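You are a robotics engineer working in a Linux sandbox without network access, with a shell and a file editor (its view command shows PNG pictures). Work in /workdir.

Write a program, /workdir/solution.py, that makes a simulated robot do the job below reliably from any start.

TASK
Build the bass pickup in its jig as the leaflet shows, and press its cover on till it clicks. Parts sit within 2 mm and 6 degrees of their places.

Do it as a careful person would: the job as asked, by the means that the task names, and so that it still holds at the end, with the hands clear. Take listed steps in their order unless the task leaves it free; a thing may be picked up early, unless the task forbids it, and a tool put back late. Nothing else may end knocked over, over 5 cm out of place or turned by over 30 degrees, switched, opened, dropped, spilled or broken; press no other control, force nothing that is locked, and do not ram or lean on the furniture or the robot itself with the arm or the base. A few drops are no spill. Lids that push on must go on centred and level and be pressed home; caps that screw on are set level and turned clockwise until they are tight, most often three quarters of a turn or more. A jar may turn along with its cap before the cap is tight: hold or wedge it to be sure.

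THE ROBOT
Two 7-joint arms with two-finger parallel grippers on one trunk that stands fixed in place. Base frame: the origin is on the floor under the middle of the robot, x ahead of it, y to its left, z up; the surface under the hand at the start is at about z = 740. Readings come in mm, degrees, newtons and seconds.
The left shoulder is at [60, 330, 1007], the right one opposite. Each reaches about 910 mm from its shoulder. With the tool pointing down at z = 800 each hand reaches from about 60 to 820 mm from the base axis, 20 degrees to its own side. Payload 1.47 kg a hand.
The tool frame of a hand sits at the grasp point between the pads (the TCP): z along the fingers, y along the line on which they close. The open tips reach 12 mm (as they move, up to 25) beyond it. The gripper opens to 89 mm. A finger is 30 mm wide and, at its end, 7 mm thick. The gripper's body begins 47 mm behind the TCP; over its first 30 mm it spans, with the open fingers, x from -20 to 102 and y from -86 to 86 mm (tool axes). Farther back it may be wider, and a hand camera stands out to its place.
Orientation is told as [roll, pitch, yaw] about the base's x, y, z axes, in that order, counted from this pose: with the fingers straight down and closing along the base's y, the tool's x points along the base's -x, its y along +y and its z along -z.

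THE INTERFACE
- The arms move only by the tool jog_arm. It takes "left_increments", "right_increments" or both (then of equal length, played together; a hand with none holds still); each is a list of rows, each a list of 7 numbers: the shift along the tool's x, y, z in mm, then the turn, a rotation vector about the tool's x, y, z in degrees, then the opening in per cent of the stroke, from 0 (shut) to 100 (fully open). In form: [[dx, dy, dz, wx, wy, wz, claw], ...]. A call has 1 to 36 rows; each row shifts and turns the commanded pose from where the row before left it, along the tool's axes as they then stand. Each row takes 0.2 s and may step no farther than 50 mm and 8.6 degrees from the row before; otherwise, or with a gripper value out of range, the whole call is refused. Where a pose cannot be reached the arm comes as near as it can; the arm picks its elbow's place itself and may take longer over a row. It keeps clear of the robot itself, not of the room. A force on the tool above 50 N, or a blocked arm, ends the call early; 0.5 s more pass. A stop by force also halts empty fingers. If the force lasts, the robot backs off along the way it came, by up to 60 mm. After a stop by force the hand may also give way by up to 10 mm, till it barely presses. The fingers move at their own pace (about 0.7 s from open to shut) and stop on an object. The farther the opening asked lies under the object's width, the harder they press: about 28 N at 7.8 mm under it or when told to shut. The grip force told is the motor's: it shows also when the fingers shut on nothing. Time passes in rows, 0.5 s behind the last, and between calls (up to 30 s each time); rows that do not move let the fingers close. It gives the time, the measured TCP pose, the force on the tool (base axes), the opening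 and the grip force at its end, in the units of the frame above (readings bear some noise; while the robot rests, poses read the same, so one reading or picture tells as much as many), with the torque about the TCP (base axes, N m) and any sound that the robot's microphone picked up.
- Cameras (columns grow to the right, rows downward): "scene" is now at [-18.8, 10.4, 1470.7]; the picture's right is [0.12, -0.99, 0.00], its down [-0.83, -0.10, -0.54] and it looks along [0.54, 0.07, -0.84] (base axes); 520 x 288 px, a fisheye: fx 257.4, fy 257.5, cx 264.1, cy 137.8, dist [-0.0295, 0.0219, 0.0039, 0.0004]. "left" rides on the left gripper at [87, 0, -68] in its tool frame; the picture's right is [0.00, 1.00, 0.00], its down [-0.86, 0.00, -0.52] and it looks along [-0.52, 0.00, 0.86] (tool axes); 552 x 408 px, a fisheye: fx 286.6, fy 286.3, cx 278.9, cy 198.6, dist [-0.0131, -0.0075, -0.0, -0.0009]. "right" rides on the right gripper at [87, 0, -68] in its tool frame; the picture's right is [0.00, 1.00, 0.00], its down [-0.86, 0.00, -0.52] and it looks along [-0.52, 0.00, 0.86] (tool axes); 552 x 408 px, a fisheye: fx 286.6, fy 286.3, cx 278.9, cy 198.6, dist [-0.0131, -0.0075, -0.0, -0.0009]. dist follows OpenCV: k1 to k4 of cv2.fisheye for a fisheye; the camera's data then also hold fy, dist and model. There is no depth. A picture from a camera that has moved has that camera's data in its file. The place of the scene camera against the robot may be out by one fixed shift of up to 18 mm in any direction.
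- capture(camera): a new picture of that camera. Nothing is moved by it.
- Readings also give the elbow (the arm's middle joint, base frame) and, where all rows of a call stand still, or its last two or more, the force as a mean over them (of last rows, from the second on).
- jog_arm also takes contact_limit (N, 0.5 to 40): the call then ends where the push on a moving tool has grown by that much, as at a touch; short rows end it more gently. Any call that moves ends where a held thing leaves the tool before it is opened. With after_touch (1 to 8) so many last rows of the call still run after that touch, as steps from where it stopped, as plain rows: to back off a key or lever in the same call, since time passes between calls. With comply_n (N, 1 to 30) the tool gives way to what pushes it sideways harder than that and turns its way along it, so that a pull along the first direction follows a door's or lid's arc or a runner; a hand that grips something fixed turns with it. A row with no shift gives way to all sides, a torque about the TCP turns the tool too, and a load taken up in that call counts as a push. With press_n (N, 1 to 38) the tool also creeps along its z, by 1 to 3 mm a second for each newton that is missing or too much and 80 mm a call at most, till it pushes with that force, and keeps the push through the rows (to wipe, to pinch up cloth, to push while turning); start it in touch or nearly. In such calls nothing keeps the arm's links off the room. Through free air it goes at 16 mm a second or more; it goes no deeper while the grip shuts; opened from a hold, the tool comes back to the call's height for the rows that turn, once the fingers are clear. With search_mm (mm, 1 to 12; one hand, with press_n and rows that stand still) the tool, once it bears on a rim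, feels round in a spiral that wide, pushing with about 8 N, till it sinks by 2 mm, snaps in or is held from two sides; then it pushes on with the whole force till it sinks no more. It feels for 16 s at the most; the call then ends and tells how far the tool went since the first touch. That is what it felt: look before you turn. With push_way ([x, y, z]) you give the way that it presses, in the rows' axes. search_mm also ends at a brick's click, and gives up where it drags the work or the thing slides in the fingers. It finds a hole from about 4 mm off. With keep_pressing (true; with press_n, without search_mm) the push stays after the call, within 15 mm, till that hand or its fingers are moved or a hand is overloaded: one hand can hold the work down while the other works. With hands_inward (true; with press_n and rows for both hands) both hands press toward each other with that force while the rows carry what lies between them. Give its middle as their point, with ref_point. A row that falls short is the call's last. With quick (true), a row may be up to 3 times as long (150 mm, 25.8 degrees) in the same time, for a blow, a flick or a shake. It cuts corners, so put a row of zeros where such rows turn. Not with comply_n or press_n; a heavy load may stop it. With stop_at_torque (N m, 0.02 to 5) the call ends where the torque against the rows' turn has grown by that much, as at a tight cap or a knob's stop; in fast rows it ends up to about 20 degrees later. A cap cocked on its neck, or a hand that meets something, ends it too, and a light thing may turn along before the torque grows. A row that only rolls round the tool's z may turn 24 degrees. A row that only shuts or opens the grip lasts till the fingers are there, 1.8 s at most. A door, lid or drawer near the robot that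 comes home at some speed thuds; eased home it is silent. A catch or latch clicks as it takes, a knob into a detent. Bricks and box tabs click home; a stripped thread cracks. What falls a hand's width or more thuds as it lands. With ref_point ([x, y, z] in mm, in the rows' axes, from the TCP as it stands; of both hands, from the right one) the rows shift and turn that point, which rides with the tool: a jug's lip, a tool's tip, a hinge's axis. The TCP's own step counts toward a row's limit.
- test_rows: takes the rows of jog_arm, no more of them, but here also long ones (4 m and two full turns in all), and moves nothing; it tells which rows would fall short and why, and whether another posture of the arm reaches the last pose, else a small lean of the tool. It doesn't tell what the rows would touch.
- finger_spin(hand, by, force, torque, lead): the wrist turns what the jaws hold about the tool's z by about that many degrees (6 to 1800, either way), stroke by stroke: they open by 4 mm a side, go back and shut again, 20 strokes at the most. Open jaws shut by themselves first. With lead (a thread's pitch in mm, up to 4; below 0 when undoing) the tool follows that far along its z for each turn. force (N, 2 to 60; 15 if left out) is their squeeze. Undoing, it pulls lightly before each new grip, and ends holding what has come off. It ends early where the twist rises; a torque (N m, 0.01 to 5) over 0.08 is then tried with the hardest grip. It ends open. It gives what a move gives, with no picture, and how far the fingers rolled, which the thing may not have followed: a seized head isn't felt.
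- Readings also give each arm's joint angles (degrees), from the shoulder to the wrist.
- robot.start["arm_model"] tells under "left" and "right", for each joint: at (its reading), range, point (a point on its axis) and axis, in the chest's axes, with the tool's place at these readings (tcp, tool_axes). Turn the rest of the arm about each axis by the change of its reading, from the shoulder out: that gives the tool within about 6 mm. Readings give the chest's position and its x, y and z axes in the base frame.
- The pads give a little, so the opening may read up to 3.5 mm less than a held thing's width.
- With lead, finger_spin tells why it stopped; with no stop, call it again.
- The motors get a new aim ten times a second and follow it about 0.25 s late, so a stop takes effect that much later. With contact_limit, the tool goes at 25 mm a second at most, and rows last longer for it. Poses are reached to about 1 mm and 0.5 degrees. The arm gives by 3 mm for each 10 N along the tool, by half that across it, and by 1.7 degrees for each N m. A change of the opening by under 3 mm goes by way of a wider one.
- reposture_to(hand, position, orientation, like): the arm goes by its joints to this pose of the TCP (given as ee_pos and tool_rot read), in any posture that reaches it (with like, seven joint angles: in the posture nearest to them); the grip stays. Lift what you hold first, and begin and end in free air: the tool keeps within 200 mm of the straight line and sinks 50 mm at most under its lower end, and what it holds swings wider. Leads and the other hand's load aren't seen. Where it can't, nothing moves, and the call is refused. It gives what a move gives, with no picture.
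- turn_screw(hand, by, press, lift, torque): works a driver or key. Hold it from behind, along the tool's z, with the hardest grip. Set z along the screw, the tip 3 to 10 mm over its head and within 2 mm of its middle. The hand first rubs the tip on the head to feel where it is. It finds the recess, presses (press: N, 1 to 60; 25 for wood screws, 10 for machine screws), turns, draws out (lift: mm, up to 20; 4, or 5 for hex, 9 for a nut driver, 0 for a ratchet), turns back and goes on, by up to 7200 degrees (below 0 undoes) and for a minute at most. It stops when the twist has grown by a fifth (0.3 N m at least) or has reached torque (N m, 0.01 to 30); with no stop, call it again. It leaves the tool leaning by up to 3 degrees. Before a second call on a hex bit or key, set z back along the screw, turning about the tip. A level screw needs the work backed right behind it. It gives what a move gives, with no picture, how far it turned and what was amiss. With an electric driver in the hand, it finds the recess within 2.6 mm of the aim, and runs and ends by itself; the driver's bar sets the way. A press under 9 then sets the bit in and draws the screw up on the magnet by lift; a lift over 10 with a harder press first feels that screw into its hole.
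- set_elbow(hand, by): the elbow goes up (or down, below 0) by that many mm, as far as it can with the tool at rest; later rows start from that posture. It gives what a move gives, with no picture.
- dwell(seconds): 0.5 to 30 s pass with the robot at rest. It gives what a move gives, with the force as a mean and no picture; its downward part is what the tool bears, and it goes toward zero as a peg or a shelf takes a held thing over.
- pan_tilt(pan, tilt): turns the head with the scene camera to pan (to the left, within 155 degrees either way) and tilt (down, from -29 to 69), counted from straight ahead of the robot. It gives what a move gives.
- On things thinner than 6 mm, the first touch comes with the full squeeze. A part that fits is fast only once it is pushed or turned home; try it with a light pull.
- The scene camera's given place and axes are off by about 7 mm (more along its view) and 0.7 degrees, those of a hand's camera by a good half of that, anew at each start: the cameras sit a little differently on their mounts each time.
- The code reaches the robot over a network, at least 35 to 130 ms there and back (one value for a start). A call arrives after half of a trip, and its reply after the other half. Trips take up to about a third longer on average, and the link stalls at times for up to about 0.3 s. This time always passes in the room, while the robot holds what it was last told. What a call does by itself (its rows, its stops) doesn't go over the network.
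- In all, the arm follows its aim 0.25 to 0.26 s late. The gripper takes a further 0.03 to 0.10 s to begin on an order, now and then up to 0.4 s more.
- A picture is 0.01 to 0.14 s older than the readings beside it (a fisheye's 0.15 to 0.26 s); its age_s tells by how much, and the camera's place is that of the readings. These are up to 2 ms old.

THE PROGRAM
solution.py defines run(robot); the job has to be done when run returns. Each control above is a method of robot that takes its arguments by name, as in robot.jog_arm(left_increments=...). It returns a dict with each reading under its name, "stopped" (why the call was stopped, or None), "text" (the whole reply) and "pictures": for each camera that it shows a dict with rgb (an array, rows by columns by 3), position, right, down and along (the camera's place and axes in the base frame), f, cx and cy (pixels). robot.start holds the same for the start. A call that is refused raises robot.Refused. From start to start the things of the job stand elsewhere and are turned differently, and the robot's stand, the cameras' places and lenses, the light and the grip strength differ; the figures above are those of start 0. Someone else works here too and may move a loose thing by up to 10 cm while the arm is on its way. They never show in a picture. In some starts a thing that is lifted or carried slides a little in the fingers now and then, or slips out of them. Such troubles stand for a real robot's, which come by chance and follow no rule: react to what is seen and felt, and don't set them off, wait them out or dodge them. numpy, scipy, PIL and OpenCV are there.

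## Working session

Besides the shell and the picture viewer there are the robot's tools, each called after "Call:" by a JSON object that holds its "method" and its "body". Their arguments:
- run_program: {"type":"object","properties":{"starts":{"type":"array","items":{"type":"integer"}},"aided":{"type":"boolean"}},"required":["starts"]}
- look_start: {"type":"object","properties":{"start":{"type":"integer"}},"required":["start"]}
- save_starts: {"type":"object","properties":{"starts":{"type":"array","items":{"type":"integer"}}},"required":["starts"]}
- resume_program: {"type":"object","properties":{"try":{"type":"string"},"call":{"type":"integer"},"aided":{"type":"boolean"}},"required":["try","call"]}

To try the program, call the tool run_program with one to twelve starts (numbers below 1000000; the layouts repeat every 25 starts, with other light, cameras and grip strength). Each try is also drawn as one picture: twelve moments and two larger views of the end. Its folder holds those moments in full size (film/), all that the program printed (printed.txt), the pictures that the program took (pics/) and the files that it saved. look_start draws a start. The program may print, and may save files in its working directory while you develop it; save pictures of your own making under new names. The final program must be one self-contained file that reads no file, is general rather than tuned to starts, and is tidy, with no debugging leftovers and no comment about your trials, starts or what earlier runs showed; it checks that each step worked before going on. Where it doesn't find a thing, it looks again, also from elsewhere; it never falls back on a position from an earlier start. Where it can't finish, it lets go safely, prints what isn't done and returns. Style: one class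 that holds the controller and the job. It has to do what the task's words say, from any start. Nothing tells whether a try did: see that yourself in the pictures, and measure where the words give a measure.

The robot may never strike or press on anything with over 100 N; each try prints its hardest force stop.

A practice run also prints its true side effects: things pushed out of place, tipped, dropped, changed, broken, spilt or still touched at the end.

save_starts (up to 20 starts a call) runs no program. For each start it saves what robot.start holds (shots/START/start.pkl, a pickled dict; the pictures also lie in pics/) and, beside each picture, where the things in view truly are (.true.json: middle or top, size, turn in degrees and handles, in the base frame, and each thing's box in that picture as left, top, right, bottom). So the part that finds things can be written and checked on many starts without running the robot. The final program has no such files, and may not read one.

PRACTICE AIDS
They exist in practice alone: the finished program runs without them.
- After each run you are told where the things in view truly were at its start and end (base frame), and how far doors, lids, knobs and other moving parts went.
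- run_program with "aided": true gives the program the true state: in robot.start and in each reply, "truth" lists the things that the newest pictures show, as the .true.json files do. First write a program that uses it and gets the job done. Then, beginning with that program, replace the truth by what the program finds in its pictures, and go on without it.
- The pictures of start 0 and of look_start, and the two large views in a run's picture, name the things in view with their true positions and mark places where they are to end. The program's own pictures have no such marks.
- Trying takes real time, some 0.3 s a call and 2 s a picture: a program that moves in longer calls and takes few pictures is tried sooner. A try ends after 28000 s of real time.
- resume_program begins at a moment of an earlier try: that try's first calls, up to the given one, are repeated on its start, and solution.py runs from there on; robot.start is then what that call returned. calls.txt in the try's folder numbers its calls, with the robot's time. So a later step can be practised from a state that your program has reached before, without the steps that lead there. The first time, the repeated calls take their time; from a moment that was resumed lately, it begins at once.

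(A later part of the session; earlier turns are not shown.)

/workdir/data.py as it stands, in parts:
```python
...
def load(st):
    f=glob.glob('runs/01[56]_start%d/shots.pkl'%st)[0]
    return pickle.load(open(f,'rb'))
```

```bash
cd /workdir; python3 lg.py 035 | sed 's/!! jog_arm None None \[\[[a-z]* hand out of reach, approached as far as the arm can//g; s/, approached as far as the arm can//g' | cut -c1-1250; grep "out of reach" runs/035*/log.txt | grep '!!' | sed 's/.*start\(..\).log.txt:\(.......\).*can, /\1 \2/' | cut -c1-200
```

```text
== 035_start50 drag new coil(575,12,746,-95,0) SEATED new piece(688,121,767,175,90) 
  412 DROP pole found fallen pole(688,122,762,0,0,86) put_down new piece(501,1,745,-45,90) put_down new piece(500,1,752,-96,0) SEATED new piece(690,125,767,-8,90) 
  727 DROP pole found fallen pole(690,124,762,0,0,83) put_down new piece(550,1,745,135,90) put_down 931 , row 17 (row 17: joint 1 at i 931 !right hand out of reach 935 , row 1 (row 1: joint 1 at its 936 , row 2 (row 2: joint 1 at its put_down new piece(551,1,752,-123,0) SEATED 
  1092 DROP pole found pole(663,70,762,0,0,0) push_home SEATED 
  1305 DROP pole new piece(738,103,745,-58,90) found fallen pole(739,104,740,0,0,32) drag 1417 !the fallen pole is out of the fingers' reach found fallen pole(739,104,740,0,0,31) drag 1558 !the fallen pole is out of the fingers' reach found fallen pole(739,103,740,0,0,32) drag 1696 !the fallen pole is out of the fingers' reach found fallen pole(738,104,740,0,0,33) drag 1903 !the fallen pole is out of the fingers' reach found fallen pole(739,104,740,0,0,31) drag 2026 !the fallen pole is out of the fingers' reach found fallen pole(739,104,740,0,0,32) drag 2232 !the fallen pole is out of the fingers' reach found fallen pole(739,104,740,0,0,32) drag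 2417 !the fallen pole is out of the fingers' reach found fallen pole(739,104,740,0,0,32) drag 2539 !the fallen pole is out of the fingers' reach found fallen pole(739,104,740,0,0,32)
== 035_start51 new basep(517,133,751,-106,0) 144 !the baseplate is no longer where it was SEATED 
  403 DROP pole found pole(665,-57,780,0,0,0) SEATED 
  615 DROP pole new piece(689,-92,774,-131,0) found pole(689,-92,762,0,0,0) SEATED new piece(683,-89,775,-42,20) 
  834 DROP pole found pole(683,-85,762,0,0,0) drag new piece(686,-104,767,21,90) found fallen pole(686,-104,762,0,0,110) put_down new piece(576,49,745,45,90) put_down 1192 , row 16 (row 16: joint 1 at it 1192 !left hand out of reach 1196 , row 1 (row 1: joint 1 at its  1196 , row 1 (row 1: joint 1 at its  put_down new piece(664,-10,773,56,180) SEATED new piece(690,-109,767,131,90) 
  1346 DROP pole new piece(702,-142,745,69,90) found fallen pole(703,-142,740,0,0,160) drag new piece(712,-130,745,-158,90) found fallen pole(713,-130,740,0,0,111) drag new piece(720,-129,745,-171,90) found fallen pole(720,-128,740,0,0,98) put_down new piece(575,51,745,44,90) put_down 1958 , row 17 (row 17: joint 1 at it 1958 !left hand out of reach 1961 , row 1 (row 1: joint 1 at its  1962 , row 1 (row 1: joint 1 at its  put_down new piece(664,-68,773,-3,180) SEATED 
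  2074 DROP cover new cover(670,-38,781,90,20) found cover(674,-38,771,-20,0,90) drag new cover(676,-32,781,89,10) found cover(676,-34,772,0,10,89) drag new piece(664,-12,773,55,180) found NOTHING
== 035_start52 
  371 DROP pole new piece(588,99,792,27,0) found pole(588,99,780,0,0,0) SEATED 
  650 DROP pole new piece(573,-41,745,49,90) found fallen pole(574,-41,739,0,0,140) drag new piece(587,-28,745,-138,90) found fallen pole(586,-27,739,0,0,133) drag new piece(582,-32,745,-138,90) new holde(581,-145,747,-82,0) found fallen pole(583,-32,739,0,0,131) put_down new piece(451,-29,745,-90,90) put_down new piece(450,-30,752,-55,0) SEATED new piece(594,-33,745,133,90) 
  1377 DROP pole found fallen pole(595,-33,739,0,0,43) put_down put_down SEATED 
  1692 DROP pole SEATED 
  1798 DROP cover new cover(504,-39,762,15,16) found cover(505,-36,753,14,-8,16) SEATED
== 035_start53 
  367 DROP pole found pole(637,20,761,0,0,0) push_home SEATED 
  583 DROP pole new piece(636,-27,785,1,90) found NOTHING
== 035_start54 drag new coil(726,258,746,-146,0) SEATED 
  416 DROP pole new piece(687,9,785,180,90) found NOTHING
== 035_start55 153 !the baseplate slipped out of the fingers new basep(593,101,773,-61,0) found baseplate(593,101,762,0,0,119) SEATED drag new coil(497,-85,746,105,0) 553 !the coil is no longer where it was SEATED 
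  685 DROP pole new piece(637,111,774,37,0) found pole(636,111,761,0,0,0) SEATED new piece(639,117,768,-169,95) 
  896 DROP pole found fallen pole(639,118,761,0,0,82) put_down new piece(526,-29,745,-45,90) put_down 1138 , row 18 (row 18: joint 1 at i 1138 !right hand out of reach 1142 , row 1 (row 1: joint 1 at its 1143 , row 1 (row 1: joint 1 at its put_down new piece(526,1,752,-64,0) 1218 !the pole slipped out of the fingers found pole(525,1,739,0,0,0) SEATED 
  1395 DROP pole new piece(656,-130,766,31,0) found pole(656,-131,752,0,0,0) SEATED 
  1605 DROP pole new piece(741,-209,745,-4,90) found fallen pole(741,-208,739,0,0,85) drag new piece(733,-208,745,175,90) found fallen pole(733,-207,739,0,0,85) drag new piece(726,-207,745,174,90) found fallen pole(726,-206,739,0,0,84) put_down new piece(524,-30,745,-45,90) put_down new piece(614,51,773,-19,180) SEATED 
  2214 DROP cover found cover(543,-228,739,0,0,86) new cover(545,-201,750,-99,0) SEATED
== 035_start56 263 !the bar does not go into its seat put_down new bar(450,-199,743,-45,0) found bar(450,-199,739,0,0,135) SEATED 
  645 DROP pole new piece(637,26,785,-113,63) found NOTHING
== 035_start58 new piece(625,-123,745,-104,90) 
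  431 DROP pole found fallen pole(625,-123,740,0,0,166) drag new piece(623,-132,745,76,90) found fallen pole(623,-133,740,0,0,166) put_down new piece(500,70,745,135,90) put_down new piece(524,70,752,-109,0) SEATED 
  939 DROP pole found pole(687,-19,762,0,0,0) push_home SEATED 
  1155 DROP pole new piece(688,-41,774,-58,0) found pole(688,-41,762,0,0,0) SEATED 
  1376 DROP pole SEATED 
  1482 DROP cover found cover(675,11,764,0,-1,89) push_home SEATED
50  931.7 row 17 (row 17: joint 1 at its end (1 is at the shoulder); short by 2.0 mm and 5.0 degrees)]] [right, [549.20, 15.50, 832.70], 9.50]
50  935.1 row 1 (row 1: joint 1 at its end (1 is at the shoulder); short by 13.0 mm and 0.0 degrees)]] [right, [549.50, 14.30, 844.50], 9.50]
50  936.1 row 2 (row 2: joint 1 at its end (1 is at the shoulder); short by 15.0 mm and 0.0 degrees)]] [right, [550.10, 12.80, 859.60], 9.50]
51 1192.7 row 16 (row 16: joint 1 at its end (1 is at the shoulder); short by 5.0 mm and 6.0 degrees)]] [left, [571.70, -11.80, 834.20], 9.30]
51 1196.0 row 1 (row 1: joint 1 at its end (1 is at the shoulder); short by 14.0 mm and 0.0 degrees)]] [left, [572.20, -10.70, 844.00], 9.30]
51 1196.8 row 1 (row 1: joint 1 at its end (1 is at the shoulder); short by 4.0 mm and 0.0 degrees)]] [left, [573.10, -9.40, 856.00], 9.30]
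51 1958.3 row 17 (row 17: joint 1 at its end (1 is at the shoulder); short by 6.0 mm and 6.0 degrees)]] [left, [569.00, -12.20, 833.00], 8.90]
51 1961.6 row 1 (row 1: joint 1 at its end (1 is at the shoulder); short by 9.0 mm and 0.0 degrees)]] [left, [570.10, -10.50, 850.00], 8.90]
51 1962.4 row 1 (row 1: joint 1 at its end (1 is at the shoulder); short by 12.0 mm and 0.0 degrees)]] [left, [570.70, -9.40, 862.10], 8.90]
55 1138.9 row 18 (row 18: joint 1 at its end (1 is at the shoulder); short by 3.0 mm and 5.0 degrees)]] [right, [518.50, 14.70, 830.90], 9.20]
55 1142.4 row 1 (row 1: joint 1 at its end (1 is at the shoulder); short by 6.0 mm and 0.0 degrees)]] [right, [519.70, 13.00, 850.90], 9.20]
55 1143.1 row 1 (row 1: joint 1 at its end (1 is at the shoulder); short by 6.0 mm and 0.0 degrees)]] [right, [520.00, 10.60, 869.50], 9.20]
```

```bash
cd /workdir; cat > t7.py <<'EOF'
import pickle,glob,sys,numpy as np,re
np.set_printoptions(precision=1,suppress=True,linewidth=200)
for d in sorted(glob.glob('runs/024*')+glob.glob('runs/035*'),key=lambda d:(d[-2:],d)):
    if not glob.glob('runs/035_start'+d[-2:]): continue
    j=pickle.load(open(d+'/shots.pkl','rb'))[3]
    L=open(d+'/log.txt').read()
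    q=re.findall(r'fit T:jig.* q ([\d.]+)',L)
    print(d[5:],*[j[h][:3,3] for h in('left','right')],q)
EOF
python3 t7.py; awk '$1>170 && $1<215' runs/035_start56/log.txt | cut -c1-220 | head -20;  grep -B12 "NEW pole holder" runs/035_start52/log.txt | cut -c1-220
```

```text
024_start50 [675.   60.3 759.1] [674.9  60.1 759.2] ['0.89', '0.91']
035_start50 [675.2  60.3 758.9] [675.   60.4 758.1] ['0.90', '0.91']
024_start51 [675.1 -39.7 758.8] [675.  -39.8 759.5] ['1.00', '0.99']
035_start51 [675.2 -39.6 758.8] [675.1 -39.8 758.7] ['0.91', '0.98']
024_start52 [575.1  60.2 758.8] [575.3  60.2 759. ] ['0.96', '0.98']
035_start52 [575.1  60.3 758.3] [574.9  60.5 759.5] ['0.91', '0.98']
024_start53 [625.   10.3 759.6] [625.1  10.3 759.1] ['0.96', '0.98']
035_start53 [625.   10.3 758.1] [625.   10.4 759.2] ['0.99', '0.98']
024_start54 [675.1  10.3 758.9] [674.9  10.2 759. ] ['0.98', '0.98']
035_start54 [675.1  10.1 759.6] [675.2  10.2 759.1] ['0.97', '0.98']
024_start55 [624.9  60.1 759. ] [624.9  60.2 759. ] ['0.95', '0.93']
035_start55 [625.   60.2 758.5] [625.   60.2 757.9] ['0.94', '0.94']
024_start56 [624.9  10.2 758.9] [624.9  10.3 758.9] ['0.93', '0.98']
035_start56 [625.   10.2 757.6] [625.   10.3 758.3] ['0.93', '0.96']
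024_start58 [674.9  10.3 759.5] [675.1  10.2 758.9] ['0.95', '0.98']
035_start58 [675.2  10.3 758.5] [675.1  10.3 759. ] ['0.98', '0.99']
 170.3     fit T:bar [23] [507.86  77.63 752.62   0.    -0.    70.79] q 0.94 d [-0.35 -0.59  0.06  0.   -0.   -0.08] [[508.00, 78.00], 754.00, -109.00, 0]
 173.0     fit T:bar [24] [507.74  77.67 752.82   0.    -0.02  70.88] q 0.90 d [-0.01  0.13  0.22  0.   -0.02  0.09] [[508.00, 78.00], 754.00, -109.00, 0]
 176.6     feel False at [507.5  77.5 779.4] miss [-0.24 -0.17  0.01] F [0.10, 0.80, -0.10]
 177.9     shut 11.00 27.90
 179.1 insert [0.01 0.18 2.   0.   0.   0.06]
 185.9     fit H:bar [25] [624.25  10.07 772.71  -0.13  -0.57  89.24] q 1.00 d [ 0.13  0.    0.01  0.07 -0.77 -0.04] [[624.00, 10.00], 774.00, -91.00, 0]
 185.9  -> load [  -0.37   -0.     26.79  179.97    0.   -179.73]
 190.4     feel True at [625.7  10.4 789.3] miss [0.49 0.19 3.91] F [0.00, -2.00, -0.30]
 194.1     feel True at [625.9  10.4 789.3] miss [0.69 0.19 3.91] F [-0.70, -0.30, 0.20]
 197.9     feel True at [624.8   8.8 789.1] miss [-0.4  -0.41  3.71] F [0.20, 0.60, 0.40]
 201.7     feel True at [625.1  10.6 789.3] miss [-0.12 -0.61  3.91] F [-0.70, -0.30, 0.10]
 205.6     feel True at [625.9  10.4 789.3] miss [-0.01  0.2   3.91] F [-0.20, 0.40, 0.30]
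 209.1     feel True at [624.3  10.  789.1] miss [-0.21 -0.21  3.71] F [0.80, -0.80, -0.30]
 213.1     feel True at [625.9   9.5 789.3] miss [-0.    0.3   3.91] F [-1.10, 1.40, 1.00]
 932.1 find_stray pole
 971.3   search pole [115, 116, 117] t 5
 971.3   search fallen pole [115, 116, 117] t 6 0.66 [586.34 -26.83 740.85  -0.    -0.   132.51]
 971.3   search pole [100, 101, 102] t 8
 971.3   search fallen pole [100, 101, 102] t 18 0.61 [586.22 -27.97 740.54   0.     0.   128.84]
 971.3  -> find_stray [<kind=fallen pole pose=[586.34 -26.83 739.35   0.     0.   132.51] astray=True>]
 971.3 drag <kind=fallen pole pose=[586.34 -26.83 739.35   0.     0.   132.51] astray=True> [ 8.7  11.84  2.    0.    0.    0.  ]
 971.3 slide <kind=fallen pole pose=[586.34 -26.83 739.35   0.     0.   132.51] astray=True> [[518.69 -51.45 739.35   0.     0.   132.51]]
1012.1     fit ?:? [119] [586.6  -27.26 739.36  -0.    -0.   131.61] q 0.53 d [-0.49  0.1   0.02 -0.   -0.   -0.9 ]
1015.0     fit ?:? [120] [586.39 -27.01 739.36  -0.    -0.   131.67] q 0.10 d [ 0.32  0.    0.   -0.    0.    0.06]
1018.7     feel True at [590.9 -35.2 776. ] miss [ 0.88  0.09 10.4 ] F [0.10, -0.10, 0.10]
1027.9   ~~ NEW pole piece [582.00, -32.00, 745.00] -138.00 90 jog_arm [526.9 -59.1 766.7]
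1027.9   ~~ NEW pole holder [581.00, -145.00, 747.00] -82.00 0 jog_arm [526.9 -59.1 766.7]
```

```bash
cd /workdir; ls; wc -l src/*; cat mk.sh; cat ed.py; cat lg.py
```

```text
ba1.py
ba2.py
base.py
base2.py
built
crop.py
data.py
e1.py
e2.py
e3.py
e4.py
e5.py
e6.py
e7.py
ed.py
ef.py
fd.py
geo.py
head.tmp
hp.py
keep.pkl
lg.py
lg.sh
m1.py
m2.py
m3.py
m4.py
mk.sh
mont.py
pics
pr.sh
runs
se.py
sh.py
shots
solution.py
src
src_v1
src_v2
src_v3
src_v4
start0
t.py
t2.py
t3.py
t4.py
t5.py
t6.py
t7.py
v
vt.py
  108 src/a_head.py
  207 src/b_shapes.py
   23 src/c_init.py
  178 src/c_motion.py
  249 src/d_vision.py
   99 src/dev_bar.py
   75 src/dev_base.py
   33 src/dev_collect.py
   34 src/dev_drop.py
   13 src/dev_init.py
   93 src/dev_run.py
   23 src/dev_top.py
  221 src/e_plan.py
  328 src/f_job.py
    4 src/final.py
 1688 total
#!/bin/bash
# ./mk.sh tail...   or  ./mk.sh drop "WHICH={0:1};STOP=1;ROWS=(4,28);SEED=0"
cd /workdir; cat src/a_head.py src/b_shapes.py src/c_init.py src/c_motion.py src/d_vision.py src/e_plan.py src/f_job.py > solution.py
if [ "$1" = drop ]; then cat src/dev_run.py src/dev_drop.py >> solution.py; echo "$2" >> solution.py; else cat src/${1:-dev_run}.py >> solution.py; fi
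python3 -c "import solution" && wc -l solution.py
def sub(p,a,b):
    p='/workdir/src/'+p+'.py';s=open(p).read();assert a in s,(p,a);open(p,'w').write(s.replace(a,b))
def between(p,a,b,new):
    p='/workdir/src/'+p+'.py';s=open(p).read();i=s.index(a);j=s.index(b,i) if b else len(s);open(p,'w').write(s[:i]+new+s[j:])
import sys,glob,re
def nums(s,n): return '('+','.join(str(round(float(x))) for x in re.findall(r'-?\d+\.?\d*',s)[:n])+')'
for d in sorted(glob.glob('/workdir/runs/%s*'%sys.argv[1])):
    out=[];last=None
    for l in open(d+'/log.txt'):
        t=l[:6].strip().split('.')[0];r=l[7:].strip()
        if 'INJECT' in r: out.append('\n  %s DROP %s'%(t,r.split()[2]))
        elif r.startswith('~~ NEW'):
            e='new %s%s'%(r.split()[3][:5],nums(r,5))
            if out and out[-1].startswith('new '+r.split()[3][:5]): out[-1]=e
            else: out.append(e)
        elif r.startswith('~~ GONE'): out.append('GONE '+r.split()[3]+nums(r,2))
        elif r.startswith('SETBACK'):
            e=' '.join(r.split()[3:])
            if (t,e)!=last and not('slipped' in e and any('DROP' in o for o in out[-3:])): out.append('%s !%s'%(t,e[:60]))
            last=(t,e)
        elif r.startswith('-> find_stray'): out.append('found '+(re.search(r'kind=(.*?) pose',r).group(1)+nums(r,6) if 'kind' in r else 'NOTHING'))
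        elif r.split()[:1] in (['drag'],['put_down'],['push_home'],['topple']): out.append(r.split()[0])
        elif r.startswith('-> inspect') and out and not out[-1].startswith('SEATED'): out.append('SEATED')
        elif r.startswith('!!') and 'left the tool' not in r and 'injected' not in r and not re.search('thud|snap|click|knock',r): out.append(t+' '+r[:110])
        elif 'Error' in l: out.append(l.strip()[:150])
    print('==',d.split('/')[-1],' '.join(out))
```

```bash
cd /workdir; cat src/a_head.py src/b_shapes.py src/c_init.py
```

```text
"""Builds the bass pickup in its jig: baseplate, ferrite bar, two coils, eight poles, cover.

Lengths are in mm and angles in degrees. A pose is a 4 x 4 matrix. A part's own frame has its origin
in the middle of its underside, x along its length and z up; the jig's lies in the floor of its pocket.
"""
from contextlib import suppress
from itertools import islice, product
from types import SimpleNamespace as Record

import cv2
import numpy as np
from numpy.linalg import inv, norm
from scipy.ndimage import gaussian_filter1d
from scipy.spatial.transform import Rotation

HANDS = ("left", "right")
SHOULDER = {"left": np.array([60., 330., 1007.]), "right": np.array([60., -330., 1007.])}
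PARK = {"left": (380, 420, 1000), "right": (380, -420, 1000)}
PARK_JOINTS = (-16, -27, 0, 137, 0, 70, -16)
TABLE = 740.
TRAVEL_Z = 855.                       # the TCP crosses the table no lower than this
REACH = 637.                          # from the shoulder to the wrist
STROKE = 88.5
STANDING = (4, 4, .4, .1, .1, 3)      # how well a standing thing's rough pose is known
GRIPPER_BODY = list(product((-20, 102), (-86, 86), [-47]))
BENCH = 500.                          # the work lies no farther than this to either side of the jig
# Views from all round a place: the camera's spot (x away from the shoulder), the tool's turn and its lean.
ROUND_VIEWS = [((25, 75, 135), 65, 0), ((-45, 10, 165), 80, 30), ((25, -75, 135), -65, 0), ((70, 0, 135), 0, 0)]
PATIENCE = 12                         # tries at one part
SCATTER = np.diag([.5] * 3 + [np.radians(.2)] * 3) ** 2       # of the tool about its commanded pose


class Setback(Exception):
    """A step did not work out; the hand is freed and the step is begun anew."""


def frame(xyz=(0, 0, 0), yaw=0., pitch=0., roll=0.):
    pose = np.eye(4)
    pose[:3, :3] = Rotation.from_euler("xyz", [roll, pitch, yaw], degrees=True).as_matrix()
    pose[:3, 3] = xyz
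    return pose


def tool(xyz, yaw, lean=0., roll=0.):
    """Tool pose as the readings tell it; a positive lean tips the fingers toward the camera's side."""
    return frame(xyz, yaw, lean, roll) @ np.diag([-1., 1., -1., 1.])


def twist(v):
    """The pose of a shift and a rotation vector (radians)."""
    pose = np.eye(4)
    pose[:3, :3] = Rotation.from_rotvec(v[3:]).as_matrix()
    pose[:3, 3] = v[:3]
    return pose


def untwist(pose):
    return np.r_[pose[:3, 3], Rotation.from_matrix(pose[:3, :3]).as_rotvec()]


def shifted(pose, by):
    return frame(by) @ pose


def raised(pose, dz):
    return shifted(pose, (0, 0, dz))


def lifted(pose, dz):
    """A tool pose, raised by dz along the planes of its pads."""
    up = np.cross(np.cross(pose[:3, 1], (0, 0, 1)), pose[:3, 1])
    return shifted(pose, up * dz / up[2])


def apply(pose, points):
    return np.asarray(points) @ pose[:3, :3].T + pose[:3, 3]


def heading(v):
    return np.degrees(np.arctan2(v[1], v[0]))


def wrap(angle, period=360.):
    return (angle + period / 2) % period - period / 2


def level(pose):
    return frame(pose[:3, 3], heading(pose[:3, 0]))


def apart(a, b):
    """Level distance between two poses."""
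    return norm(a[:2, 3] - b[:2, 3])


def tilt(pose):
    return np.degrees(np.arccos(np.clip(abs(pose[2, 2]), 0, 1)))


def passes(eye, points, box):
    """Which rays to some points (in the eye's frame) pass a box, given by two corners."""
    a, b = ((corner - eye[:3, 3]) / (points @ eye[:3, :3].T + 1e-9) for corner in np.array(box))
    return np.minimum(a, b).max(-1) > np.minimum(np.maximum(a, b).min(-1), .99)


def fingertip(opening):
    """How far the fingertips reach beyond the TCP at an opening."""
    return np.sqrt(55 ** 2 - (opening / 2 - 9) ** 2) - 29.9
# An edge model has a row for each edge point: place, normal, tangent, the change of colour along the
# normal (brighter, bluer, less grey), and the range of the cosine between normal and viewer in which it shows.
ALWAYS, NEVER, OUTLINE, FLANK, NEAR, FRONT = (-2, 2), (0, 0), (-2, -.02), (-.13, .13), (-.02, 2), (.35, 2)
BRIGHTER, BLUER, TINTED = np.eye(3)
OFF_BAR = BRIGHTER + .6 * TINTED
COLOUR_AXES = np.array([[.35, .45, .2], [-1, 0, 1]])
POLE_GRID = [(x, y) for y in (11.5, -11.5) for x in (-28.5, -9.5, 9.5, 28.5)]


def line(a, b, normal, colour, shows=ALWAYS, spacing=2.5):
    length = norm(np.subtract(b, a))
    points = np.linspace(a, b, int(length / spacing) + 2)
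    return np.c_[points, np.tile(np.r_[normal, np.subtract(b, a) / length, colour, shows], (len(points), 1))]


def rectangle(length, width, z, colour, shows=ALWAYS, x=0., y=0., corner=2.):
    a, b = length / 2, width / 2
    return np.vstack([side for s in (-1, 1) for side in (
        line((x + corner - a, y + s * b, z), (x + a - corner, y + s * b, z), (0, s, 0), colour, shows),
        line((x + s * a, y + corner - b, z), (x + s * a, y + b - corner, z), (s, 0, 0), colour, shows, 1.5))])


def ring(x, y, z, radius, colour, shows=ALWAYS, count=16, arc=(0, 360)):
    angles = np.radians(np.interp(np.arange(count) + .5, (0, count), arc))
    normals = np.c_[np.cos(angles), np.sin(angles), 0 * angles]
    return np.c_[normals * radius + (x, y, z), normals, np.cross((0, 0, 1), normals),
                 np.tile(np.r_[colour, shows], (count, 1))]


def flanks(x, y, heights, radius, colour):
    edges = np.vstack([ring(x, y, z, radius, colour, FLANK, 24) for z in heights])
    edges[:, 6:9] = 0, 0, 1
    return edges


def shape(size, face, warmth, least, *edges, yaws=range(0, 180, 5), spread=STANDING):
    """A thing is sought at the given yaws by the edges at the height face, and must score at least least.

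    warmth is how much warmer than the table's that face's colour is. Edges that never show mark obstacles.
    """
    edges = np.vstack(edges)
    top = list(product(*[np.arange(5 - side / 2, side / 2 - 3, 5) for side in size[:2]], [face]))
    return Record(size=np.array(size), face=face, warmth=warmth, least=least, yaws=yaws, spread=spread,
                  corners=np.array(list(product((-.5, .5), (-.5, .5), (0, 1)))) * size,
                  solid=np.vstack([edges[:, :3], *top]), edges=edges[edges[:, -2] < edges[:, -1]])


COPPER, WOOD, CREAM, GREY = 2.4, 2.15, 1.3, .83
CIRCLE = ring(0, 0, 0, 1, BLUER, count=24)[:, :2]
POSTS = list(product((-38.5, 38.5), (-11.5, 11.5)))
SHAPES = {
    "jig": shape(
        (150, 100, 3), 3, None, .45,
        rectangle(93.7, 49.5, 3, BRIGHTER),
        rectangle(72.2, 14, 3.3, -.6 * BRIGHTER - .8 * BLUER, y=-43.3),
        rectangle(149.7, 99.7, 2.5, BLUER, OUTLINE, y=-6.1, corner=7),
        rectangle(150, 100, 3, BLUER, NEVER, y=-6), yaws=range(-132, -47, 4), spread=(12, 12, 5, 1, 1, 8)),
    "leaflet": shape(
        (420, 0, 265), 0, None, .2,
        line((-207, 0, 0), (207, 0, 0), (0, -1, 0), BLUER - BRIGHTER, spacing=5),
        *[line((s * 210, 1, 2), (s * 210, 38, 82), (s, 0, 0), BLUER - BRIGHTER) for s in (-1, 1)],
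        *[line((-215, .46 * z - 6, z), (215, .46 * z - 6, z), (0, -1, 0), BLUER, NEVER, 12) for z in range(0, 270, 15)],
        yaws=range(-120, -59, 2), spread=(16, 16, .4, .4, .4, 12)),
    "holder": shape((150, 76, 14), 14, WOOD, .55, rectangle(149.5, 75.5, 14, BLUER, OUTLINE, corner=5)),
    "rest": shape(
        (96, 44, 14), 4, WOOD, .65,
        rectangle(95.7, 43.7, 4.5, BLUER, OUTLINE, corner=4),
        *[rectangle(7, 30, 14, BLUER, NEVER, x=x) for x in (-21, 21)]),
    "baseplate": shape(
        (92, 48, 21), 5, GREY, .38,
        *[ring(x, y, 5, 5.45, BRIGHTER, count=13, arc=np.sign(y) * np.array((-55, 235))) for x, y in POLE_GRID],
        *[line((x - 4, s * 6.1, 5), (x + 4, s * 6.1, 5), (0, s, 0), BRIGHTER) for x in (-19, 0, 19) for s in (-1, 1)],
        *[line((s * 34.8, -4, 5), (s * 34.8, 4, 5), (s, 0, 0), BRIGHTER, spacing=1.2) for s in (-1, 1)],
        *[line((-41, s * 23.4, 7.7), (41, s * 23.4, 7.7), (0, s, 0), BLUER, OUTLINE) for s in (-1, 1)],
        *[line((s * 45.7, -16, 5), (s * 45.7, 16, 5), (s, 0, 0), BLUER, OUTLINE) for s in (-1, 1)],
        *[flanks(x, y, range(9, 19, 2), 2.1, BLUER) for x, y in POSTS],
        *[ring(x, y, 21, 1.5, BLUER, NEVER, 4) for x, y in POSTS], rectangle(92, 48, 8, BLUER, NEVER)),
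    "bar": shape(
        (68, 11, 6), 6, GREY, .45,
        rectangle(68, 11.2, 6, OFF_BAR, OUTLINE, corner=1.5), rectangle(68, 11.2, .3, OFF_BAR, NEAR, corner=1.5)),
    "fallen bar": shape(
        (68, 6, 11), 11, GREY, .45,
        rectangle(68, 6.2, 11, OFF_BAR, OUTLINE, corner=1), rectangle(68, 6.2, .3, OFF_BAR, NEAR, corner=1)),
    "fallen coil": shape(
        (86, 13, 22), 22, COPPER, .45,
        *[line((-31, s * 4.7, z), (31, s * 4.7, z), (0, s, 0), -BRIGHTER, shows)
          for s in (-1, 1) for z, shows in ((21, OUTLINE), (22, NEAR))],
        *[line((32 * np.sign(x) + 10 * x, -3, 11 + 10 * z), (32 * np.sign(x) + 10 * x, 3, 11 + 10 * z), (x, 0, z),
               .5 * BLUER, FLANK, 1.5) for x, z in CIRCLE],
        rectangle(86, 13, 20, BLUER, NEVER)),
    "coil": shape(
        (86, 22, 13), 13, GREY, .36,
        *[ring(x, 0, 13, 5.05, BRIGHTER) for x, _ in POLE_GRID[:4]],
        *[ring(x, 0, 13, 2.1, BRIGHTER, count=8) for x in (-38.5, 38.5)],
        *[line((-31, s * 11, 13), (31, s * 11, 13), (0, s, 0), .6 * (BLUER + BRIGHTER), OUTLINE) for s in (-1, 1)],
        *[ring(s * 32, 0, 13, 11, .6 * (BLUER + BRIGHTER), OUTLINE, 12, (-90 * s, 180 - 90 * s)) for s in (-1, 1)]),
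    "pole": shape(
        (9.5, 9.5, 24), 24, GREY, .5,
        ring(0, 0, 23.8, 3.75, -BRIGHTER, count=24), ring(0, 0, 23.5, 4.75, BRIGHTER, NEVER),
        flanks(0, 0, range(3, 18, 3), 4.8, BRIGHTER), ring(0, 0, .8, 4.7, BRIGHTER, FRONT, 24), yaws=[0]),
    "fallen pole": shape(
        (24, 9.5, 9.5), 7, GREY, .5,
        rectangle(23, 4.6, 7, -BRIGHTER, corner=1), rectangle(24, 9.5, 5, BLUER, NEVER, corner=0),
        rectangle(24, 2, 9.5, BLUER, NEVER, corner=0)),
    "cover": shape(
        (97, 53, 20), 20, CREAM, .5,
        *[ring(x, y, 20, 5.25, BRIGHTER) for x, y in POLE_GRID],
        rectangle(97, 53, 19.7, -BRIGHTER, OUTLINE, corner=6), rectangle(97, 53, 20, BRIGHTER, NEVER)),
}
# The edges that show away from the table: in the fingers, and in the jig.
HELD = {kind: model.edges[(model.edges[:, -1] > 0) | (model.edges[:, 10] <= 0)] for kind, model in SHAPES.items()}
SEATED = dict(HELD, pole=ring(0, 0, 23.8, 3.75, -BRIGHTER, count=24))
HELD["pole"] = np.vstack([ring(0, 0, .8, 4.7, BRIGHTER, FRONT, 48), flanks(0, 0, range(2, 5), 4.75, BRIGHTER)])
HELD["bar"] = np.vstack([line((s * 34, -4, z), (s * 34, 4, z), (s, 0, 0), colour, shows, .8) for s in (-1, 1)
                         for z, colour, shows in ((6, BRIGHTER, OUTLINE), (6, -BRIGHTER, FRONT), (.3, BRIGHTER, FRONT))])
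SEATED["bar"] = np.vstack([rectangle(68, 11.2, 6, OFF_BAR, OUTLINE, corner=1.5),
                           rectangle(69, 12, 3, BRIGHTER, NEAR, corner=1.5)])
# The ways that a part may look from close by: a pole's top may mirror the dark gripper and its foot may be hidden.
LOOKS = {kind: [model.edges, SEATED[kind]] for kind, model in SHAPES.items()}
LOOKS["pole"].insert(1, np.vstack([ring(0, 0, 23.5, 4.4, BLUER, count=24), SHAPES["pole"].edges[24:]]))
LOOKS["fallen pole"] = [np.vstack(
    [line((-10, 4.6 * y, 4.75 + 4.6 * z), (10, 4.6 * y, 4.75 + 4.6 * z), (0, y, z), TINTED, FLANK)
     for y, z in CIRCLE]
    + [line((s * 11.8, -2.5, 8.7), (s * 11.8, 2.5, 8.7), (s, 0, 0), .6 * (TINTED - BRIGHTER), spacing=1.2)
       for s in (-1, 1)])]
# How well the rough pose of a part that may lie anyhow is known.
ASTRAY = {kind: (4, 4, 8, .1, .1, 6) if "fallen" in kind else (4, 4, 8, 6, 6, 4) for kind in SHAPES}
ASTRAY.update(pole=(3, 3, 8, .1, .1, .1), bar=(4, 4, 8, .1, 6, 4))


def handling(tips, entry=0, caught=0, sunk=0, floor=0, shifts=(0, 9, -9, 18, -18), leans=(0,), across=(0,),
             turns=(0, 180)):
    """The fingertips grip tips over a part's underside: shifted off its middle, leaning, and across it at a yaw.

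    Coming down into the jig it may first touch at the height entry; under caught it can no longer stray,
    and under sunk it is surely in. The fingers go no lower than floor. After any of turns it is the same.
    """
    return Record(tips=tips, entry=entry, caught=caught, sunk=sunk, floor=floor, shifts=shifts, leans=leans,
                  across=across, turns=turns)


PARTS = {
    "baseplate": handling((3.2, 4.5), 3, 2.3, 1.6),
    "bar": handling((1.7,), 5, 5, 4.2, shifts=(0, 9, -9, 14, -14, 20, -20), across=(0, 90)),
    "coil": handling((6, 8.5), 21, 18.5, 17.5),
    "pole": handling((15, 17), 21, 17.5, 15, 27, (0, 5, -5, 9, -9, 12, -12), (0, 10, 20, 28), turns=range(0, 360, 15)),
    "cover": handling((7, 10), 26, 7.5, 6.3),
    "fallen bar": handling((6.5,), shifts=(0, 9, -9, 14, -14, 20, -20), across=(0, 90)),
    "fallen coil": handling((10, 15)),
    "fallen pole": handling((1.5, 2.8), shifts=(0, 6, -6, 11.5, -11.5), across=(0, 90)),
}
# A fallen pole is gripped near one end with the fingers leaning far over, and is then swung upright.
RIGHTING = inv(tool((5, 0, .3), 0, 63) @ frame((15, 0, -fingertip(9.5))))
UPRIGHT = frame((-12, 0, 4.75), pitch=90)
ON_EDGE = ("fallen bar", "fallen coil")
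ASLANT = frame((0, 0, 5), roll=38)
# The leaflet's order, with each part's seat over the pocket's floor.
STEPS = ([("baseplate", (0, 0, 0)), ("bar", (0, 0, 2)), ("coil", (0, 11.5, 8)), ("coil", (0, -11.5, 8))]
         + [("pole", (x, y, 2)) for x, y in POLE_GRID] + [("cover", (0, 0, 5))])
JIG_FLOOR = 19.                       # over the table
# Where, in turn, a part is tried round its seat.
FEELING = [(0, 0), (0, 0)] + [(r * x, .7 * r * y) for r in (1, 2)
                              for x, y in ((1, 0), (-1, 0), (0, 1), (0, -1), (1, 1), (-1, -1), (1, -1), (-1, 1))]
# A part that is slid home is moved about its seat like this.
WIGGLE = [frame((x, y, 0), yaw) for x, y, yaw in (
    (0, 0, 0), (2.5, 0, 0), (-2.5, 0, 0), (0, 2, 0), (0, -2, 0), (0, 0, 4), (0, 0, -4), (2, 1, 0), (-2, -1, 0), (0, 0, 0))]


def thing(kind, pose, astray=False):
    return Record(kind=kind, pose=pose, astray=astray)


def unrolled(item):
    """A part's pose once it is turned about its length till it is level across."""
    middle = frame((0, 0, SHAPES[item.kind].face / 2))
    pose = item.pose @ middle
    return frame(pose[:3, 3], heading(pose[:3, 0]), -np.degrees(np.arcsin(pose[2, 0]))) @ inv(middle)


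def grip_width(kind, held):
    return SHAPES[kind].size[np.argmax(abs(held[1, :3]))]


def corners_of(item):
    return apply(item.pose, SHAPES[item.kind].corners)


def points_of(things):
    return np.vstack([apply(item.pose, SHAPES[item.kind].solid) for item in things])


def face_of(item):
    """The middle of a thing's upper face."""
    return item.pose @ frame((0, 0, SHAPES[item.kind].face))


def body(item):
    """The middle of a thing's footprint, and its size."""
    return item.pose @ frame((0, -6 * (item.kind == "jig"), 0)), SHAPES[item.kind].size


def beside(item, points):
    """How far points lie outside a thing's footprint."""
    pose, size = body(item)
    return (abs(apply(inv(pose), points)[..., :2]) - size[:2] / 2).max(-1)


class PickupBuilder:
    def __init__(self, robot):
        self.robot = robot
        self.readings = dict(robot.start)
        self.heard = ""
        self.aim, self.doubt, self.mount = {}, {}, {}
        self.claw = {hand: 100. for hand in HANDS}
        self.parked = {hand: False for hand in HANDS}
        self.jig = {}                 # as each arm reckons it
        self.things = []              # all that stands on the table
        self.todo = list(STEPS)
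        self.built = []               # the seated parts, in the jig's frame
        self.load = None              # the part in the fingers: its kind, the hand, its pose in the tool's frame
        self.lost = np.eye(4)         # where a part was last reached for or held
        self.tries = 0                # at the present part
        self.chance = np.random.default_rng(0)
        self.surveyed = []            # the views of the last survey
        for hand in HANDS:
            self.forget_aim(hand, 1)
            picture, camera = robot.start["pictures"][hand], frame(robot.start["pictures"][hand]["position"])
            camera[:3, :3] = Rotation.from_matrix(np.c_[picture["right"], picture["down"], picture["along"]]).as_matrix()
            self.mount[hand] = inv(self.pose(hand)) @ camera
```

```bash
cd /workdir; cat src/c_motion.py
```

```text
    # ------------------------------------------------------------------ motion

    def call(self, control, **arguments):
        reply = getattr(self.robot, control)(**arguments)
        self.readings.update(reply)
        self.heard += str(reply.get("heard", ""))
        return reply

    def pose(self, hand):
        roll, pitch, yaw = self.readings[hand + "_tool_rot"]
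        return tool(self.readings[hand + "_ee_pos"], yaw, pitch, roll)

    def opening(self, hand):
        return self.readings[hand + "_opening"]

    def forget_aim(self, hand, doubt):
        self.aim[hand], self.doubt[hand] = self.pose(hand), SCATTER * doubt

    def correct_aim(self, hand):
        """Kalman update of the commanded pose, about which the arm's joints stick and slip."""
        aim, pose, doubt = self.aim[hand], self.pose(hand), self.doubt[hand]
        miss = np.r_[pose[:3, 3] - aim[:3, 3], untwist(pose @ inv(aim))[3:]]
        if norm(miss[:3]) > 4:
            return self.forget_aim(hand, 2)
        gain = doubt @ inv(doubt + SCATTER)
        change = gain @ miss
        self.aim[hand] = twist(np.r_[0, 0, 0, change[3:]]) @ aim
        self.aim[hand][:3, 3] = aim[:3, 3] + change[:3]
        self.doubt[hand] = doubt - gain @ doubt

    def move(self, hand, *path, opening=None, step=40., rest=1, **options):
        """Takes the tool straight through the poses of path. Returns why it stopped short, or None."""
        if opening is not None:
            self.claw[hand] = float(np.clip(100 * opening / STROKE, 0, 100))
        rows, aims = [], [self.aim[hand]]
        for goal in path:
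            origin = aims[-1]
            way = untwist(inv(origin) @ goal)
            count = int(max(1, np.ceil(norm(way[:3]) / step), np.ceil(np.degrees(norm(way[3:])) / 7)))
            for i in range(1, count + 1):
                row = untwist(inv(aims[-1]) @ origin @ twist(way * i / count))
                row = np.round(np.r_[row[:3], np.degrees(row[3:])], 1)
                rows.append(row.tolist() + [self.claw[hand]])
                aims.append(aims[-1] @ twist(np.r_[row[:3], np.radians(row[3:])]))
        rows += [[0.] * 6 + [self.claw[hand]]] * rest
        for first in range(0, len(rows), 36):
            reply = self.call("jog_arm", **{hand + "_increments": rows[first:first + 36]}, **options)
            stop = reply["stopped"] or next((key for key in reply if "out of reach" in key), None)
            if stop:
                break
        lever = np.eye(6)
        lever[:3, 3:] = np.cross(aims[-1][:3, 3] - aims[0][:3, 3], np.eye(3))
        self.doubt[hand] = lever @ self.doubt[hand] @ lever.T + SCATTER / 500
        self.aim[hand] = aims[-1]
        if stop or "press_n" in options:
            self.forget_aim(hand, 1 if stop else 30)
        elif norm(reply[hand + "_wrist_force"]) < 3:
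            self.correct_aim(hand)
        if self.load and self.load.hand == hand:
            self.lost = self.pose(hand)
            if self.opening(hand) < 3:
                kind, self.load = self.load.kind, None
                raise Setback(f"the {kind} slipped out of the fingers")
        return stop

    def go(self, hand, *path, **options):
        """A move through free air: any stop is a setback."""
        stop = self.move(hand, *path, **options)
        if stop:
            raise Setback(stop)

    def feel(self, hand, goal, limit=3., step=1.):
        """Goes gently toward goal and tells whether something was touched on the way."""
        stop = self.move(hand, goal, step=step, rest=0, contact_limit=limit)
        if stop and "as much as was asked" not in stop:
            raise Setback(stop)
        return bool(stop)

    def set_fingers(self, hand, opening):
        self.move(hand, opening=opening, rest=3)

    def rise(self, hand, height=TRAVEL_Z):
        """Straight up, slowly at first."""
        for dz, step in ((8, 2), (np.inf, 25)):
            dz = min(dz, height - self.aim[hand][2, 3])
            if dz > 1:
                if self.move(hand, raised(self.aim[hand], dz), step=step, rest=0):
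                    self.go(hand, raised(self.aim[hand], min(dz, max(0, height - self.aim[hand][2, 3]))), step=step)

    def wrist_turn(self, hand, pose):
        """The tool's yaw, counted from the one that puts the camera straight away from the shoulder."""
        return wrap(heading(pose[:3, 1]) + 90 - heading(pose[:3, 3] - SHOULDER[hand]))

    def stretch(self, hand, pose):
        """How far the wrist is from the shoulder at a tool pose."""
        flange = pose[:3, 3] - 247 * pose[:3, 2]
        inward = SHOULDER[hand] - flange
        inward = inward - pose[:3, 2] * (inward @ pose[:3, 2])
        return norm(flange + 76 * inward / norm(inward) - SHOULDER[hand])

    def in_reach(self, hand, pose):
        return abs(self.wrist_turn(hand, pose)) < (130 if tilt(pose) < 55 else 45) and all(
            200 < self.stretch(hand, raised(pose, dz)) < REACH for dz in (0, max(0, TRAVEL_Z - pose[2, 3])))

    def drawn_in(self, hand, pose):
        """A tool pose, drawn toward the shoulder till it is in reach and clear of the leaflet."""
        leaflet = [points_of([item]) for item in self.things if item.kind == "leaflet"]
        inward = apply(frame(yaw=heading(SHOULDER[hand] - pose[:3, 3])), (4, 0, 0))
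        while self.stretch(hand, pose) > REACH or (leaflet and self.clearance(pose, 0, leaflet[0]) < 1.5):
            pose = shifted(pose, inward)
        return pose

    def aloft(self, hand, pose):
        """A tool pose, raised to where the fingers or their load may cross the table."""
        height = TRAVEL_Z
        if self.load and self.load.hand == hand:
            underside = apply(pose @ self.load.pose, SHAPES[self.load.kind].corners)[:, 2].min()
            near_jig = np.clip((190 - apart(pose, self.jig[hand])) / 40, 0, 1)
            height = pose[2, 3] - underside + self.table(hand) + 36 + 20 * near_jig * bool(self.built)
        return raised(pose, max(0, height - pose[2, 3]))

    def travel(self, hand, goal, opening=None):
        """Over the table to goal, with the other arm parked and the wrist turning the way that it can."""
        self.park(HANDS[hand == "left"])
        self.parked[hand] = False
        if apart(self.aim[hand], goal) > 12 or norm(untwist(inv(self.aim[hand]) @ goal)[3:]) > .2:
            self.rise(hand, self.aloft(hand, self.aim[hand])[2, 3])
            ends = self.aim[hand], goal
            yaws = [self.wrist_turn(hand, end) + heading(end[:3, 3] - SHOULDER[hand]) + 180 for end in ends]
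            leans = [untwist(inv(tool((0, 0, 0), yaw)) @ end)[3:] for yaw, end in zip(yaws, ends)]
            count = int(max(norm(ends[1][:3, 3] - ends[0][:3, 3]) / 33, abs(yaws[1] - yaws[0]) / 6.3,
                            np.degrees(norm(leans[1] - leans[0])) / 5)) + 1
            path = [tool((1 - t) * ends[0][:3, 3] + t * ends[1][:3, 3], (1 - t) * yaws[0] + t * yaws[1])
                    @ twist(np.r_[0, 0, 0, (1 - t) * leans[0] + t * leans[1]])
                    for t in np.arange(1, count + 1) / count]
            path = [self.drawn_in(hand, self.aloft(hand, pose)) for pose in path]
            self.go(hand, *path, opening=opening, rest=2)
            if np.allclose(path[-1], goal, atol=.01):
                return
        self.go(hand, goal, opening=opening, step=20, rest=2)

    def repose(self, hand, pose, joints):
        """Takes the arm by its joints to a tool pose, in the posture nearest to the given one."""
        angles = Rotation.from_matrix(pose[:3, :3] * (-1, 1, -1)).as_euler("xyz", degrees=True)
        self.call("reposture_to", hand=hand, position=pose[:3, 3].tolist(), orientation=angles.tolist(), like=list(joints))
        self.forget_aim(hand, 1)

    def pose_at(self, hand, joints):
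        """The tool pose at some joint angles."""
        arm = self.robot.start["arm_model"][hand]
        pose = frame(arm["tcp"])
        pose[:3, :3] = np.transpose(arm["tool_axes"])
        for angle, point, axis in zip(np.radians(joints - arm["at"])[::-1], arm["point"][::-1], arm["axis"][::-1]):
            pose = frame(point) @ twist(np.r_[0, 0, 0, angle * np.array(axis)]) @ inv(frame(point)) @ pose
        return shifted(pose, self.readings["chest position"])

    def untangle(self, hand):
        """Lifts an arm that has wound itself up, and unwinds its joints bit by bit."""
        now = np.array(self.readings[hand + "_joint angles"])
        high, ready = now.copy(), np.array(PARK_JOINTS)
        high[[1, 3]] = ready[[1, 3]] = 0, 100
        for a, b in ((now, high), (high, ready)):
            for joints in np.linspace(a, b, int(abs(b - a).max() / 25) + 2)[1:]:
                self.repose(hand, self.pose_at(hand, joints), joints.tolist())

    def park(self, hand):
        """Puts the arm aside, elbow up and wrist in the middle of its range."""
        if self.parked[hand]:
            return
        with suppress(Setback):       # a joint at its end may hinder the rise, but not a change of posture
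            self.rise(hand, TRAVEL_Z + 20)
        try:
            self.repose(hand, tool(PARK[hand], 180), PARK_JOINTS)
        except self.robot.Refused:
            self.untangle(hand)
            self.repose(hand, tool(PARK[hand], 180), PARK_JOINTS)
        self.parked[hand] = True
```

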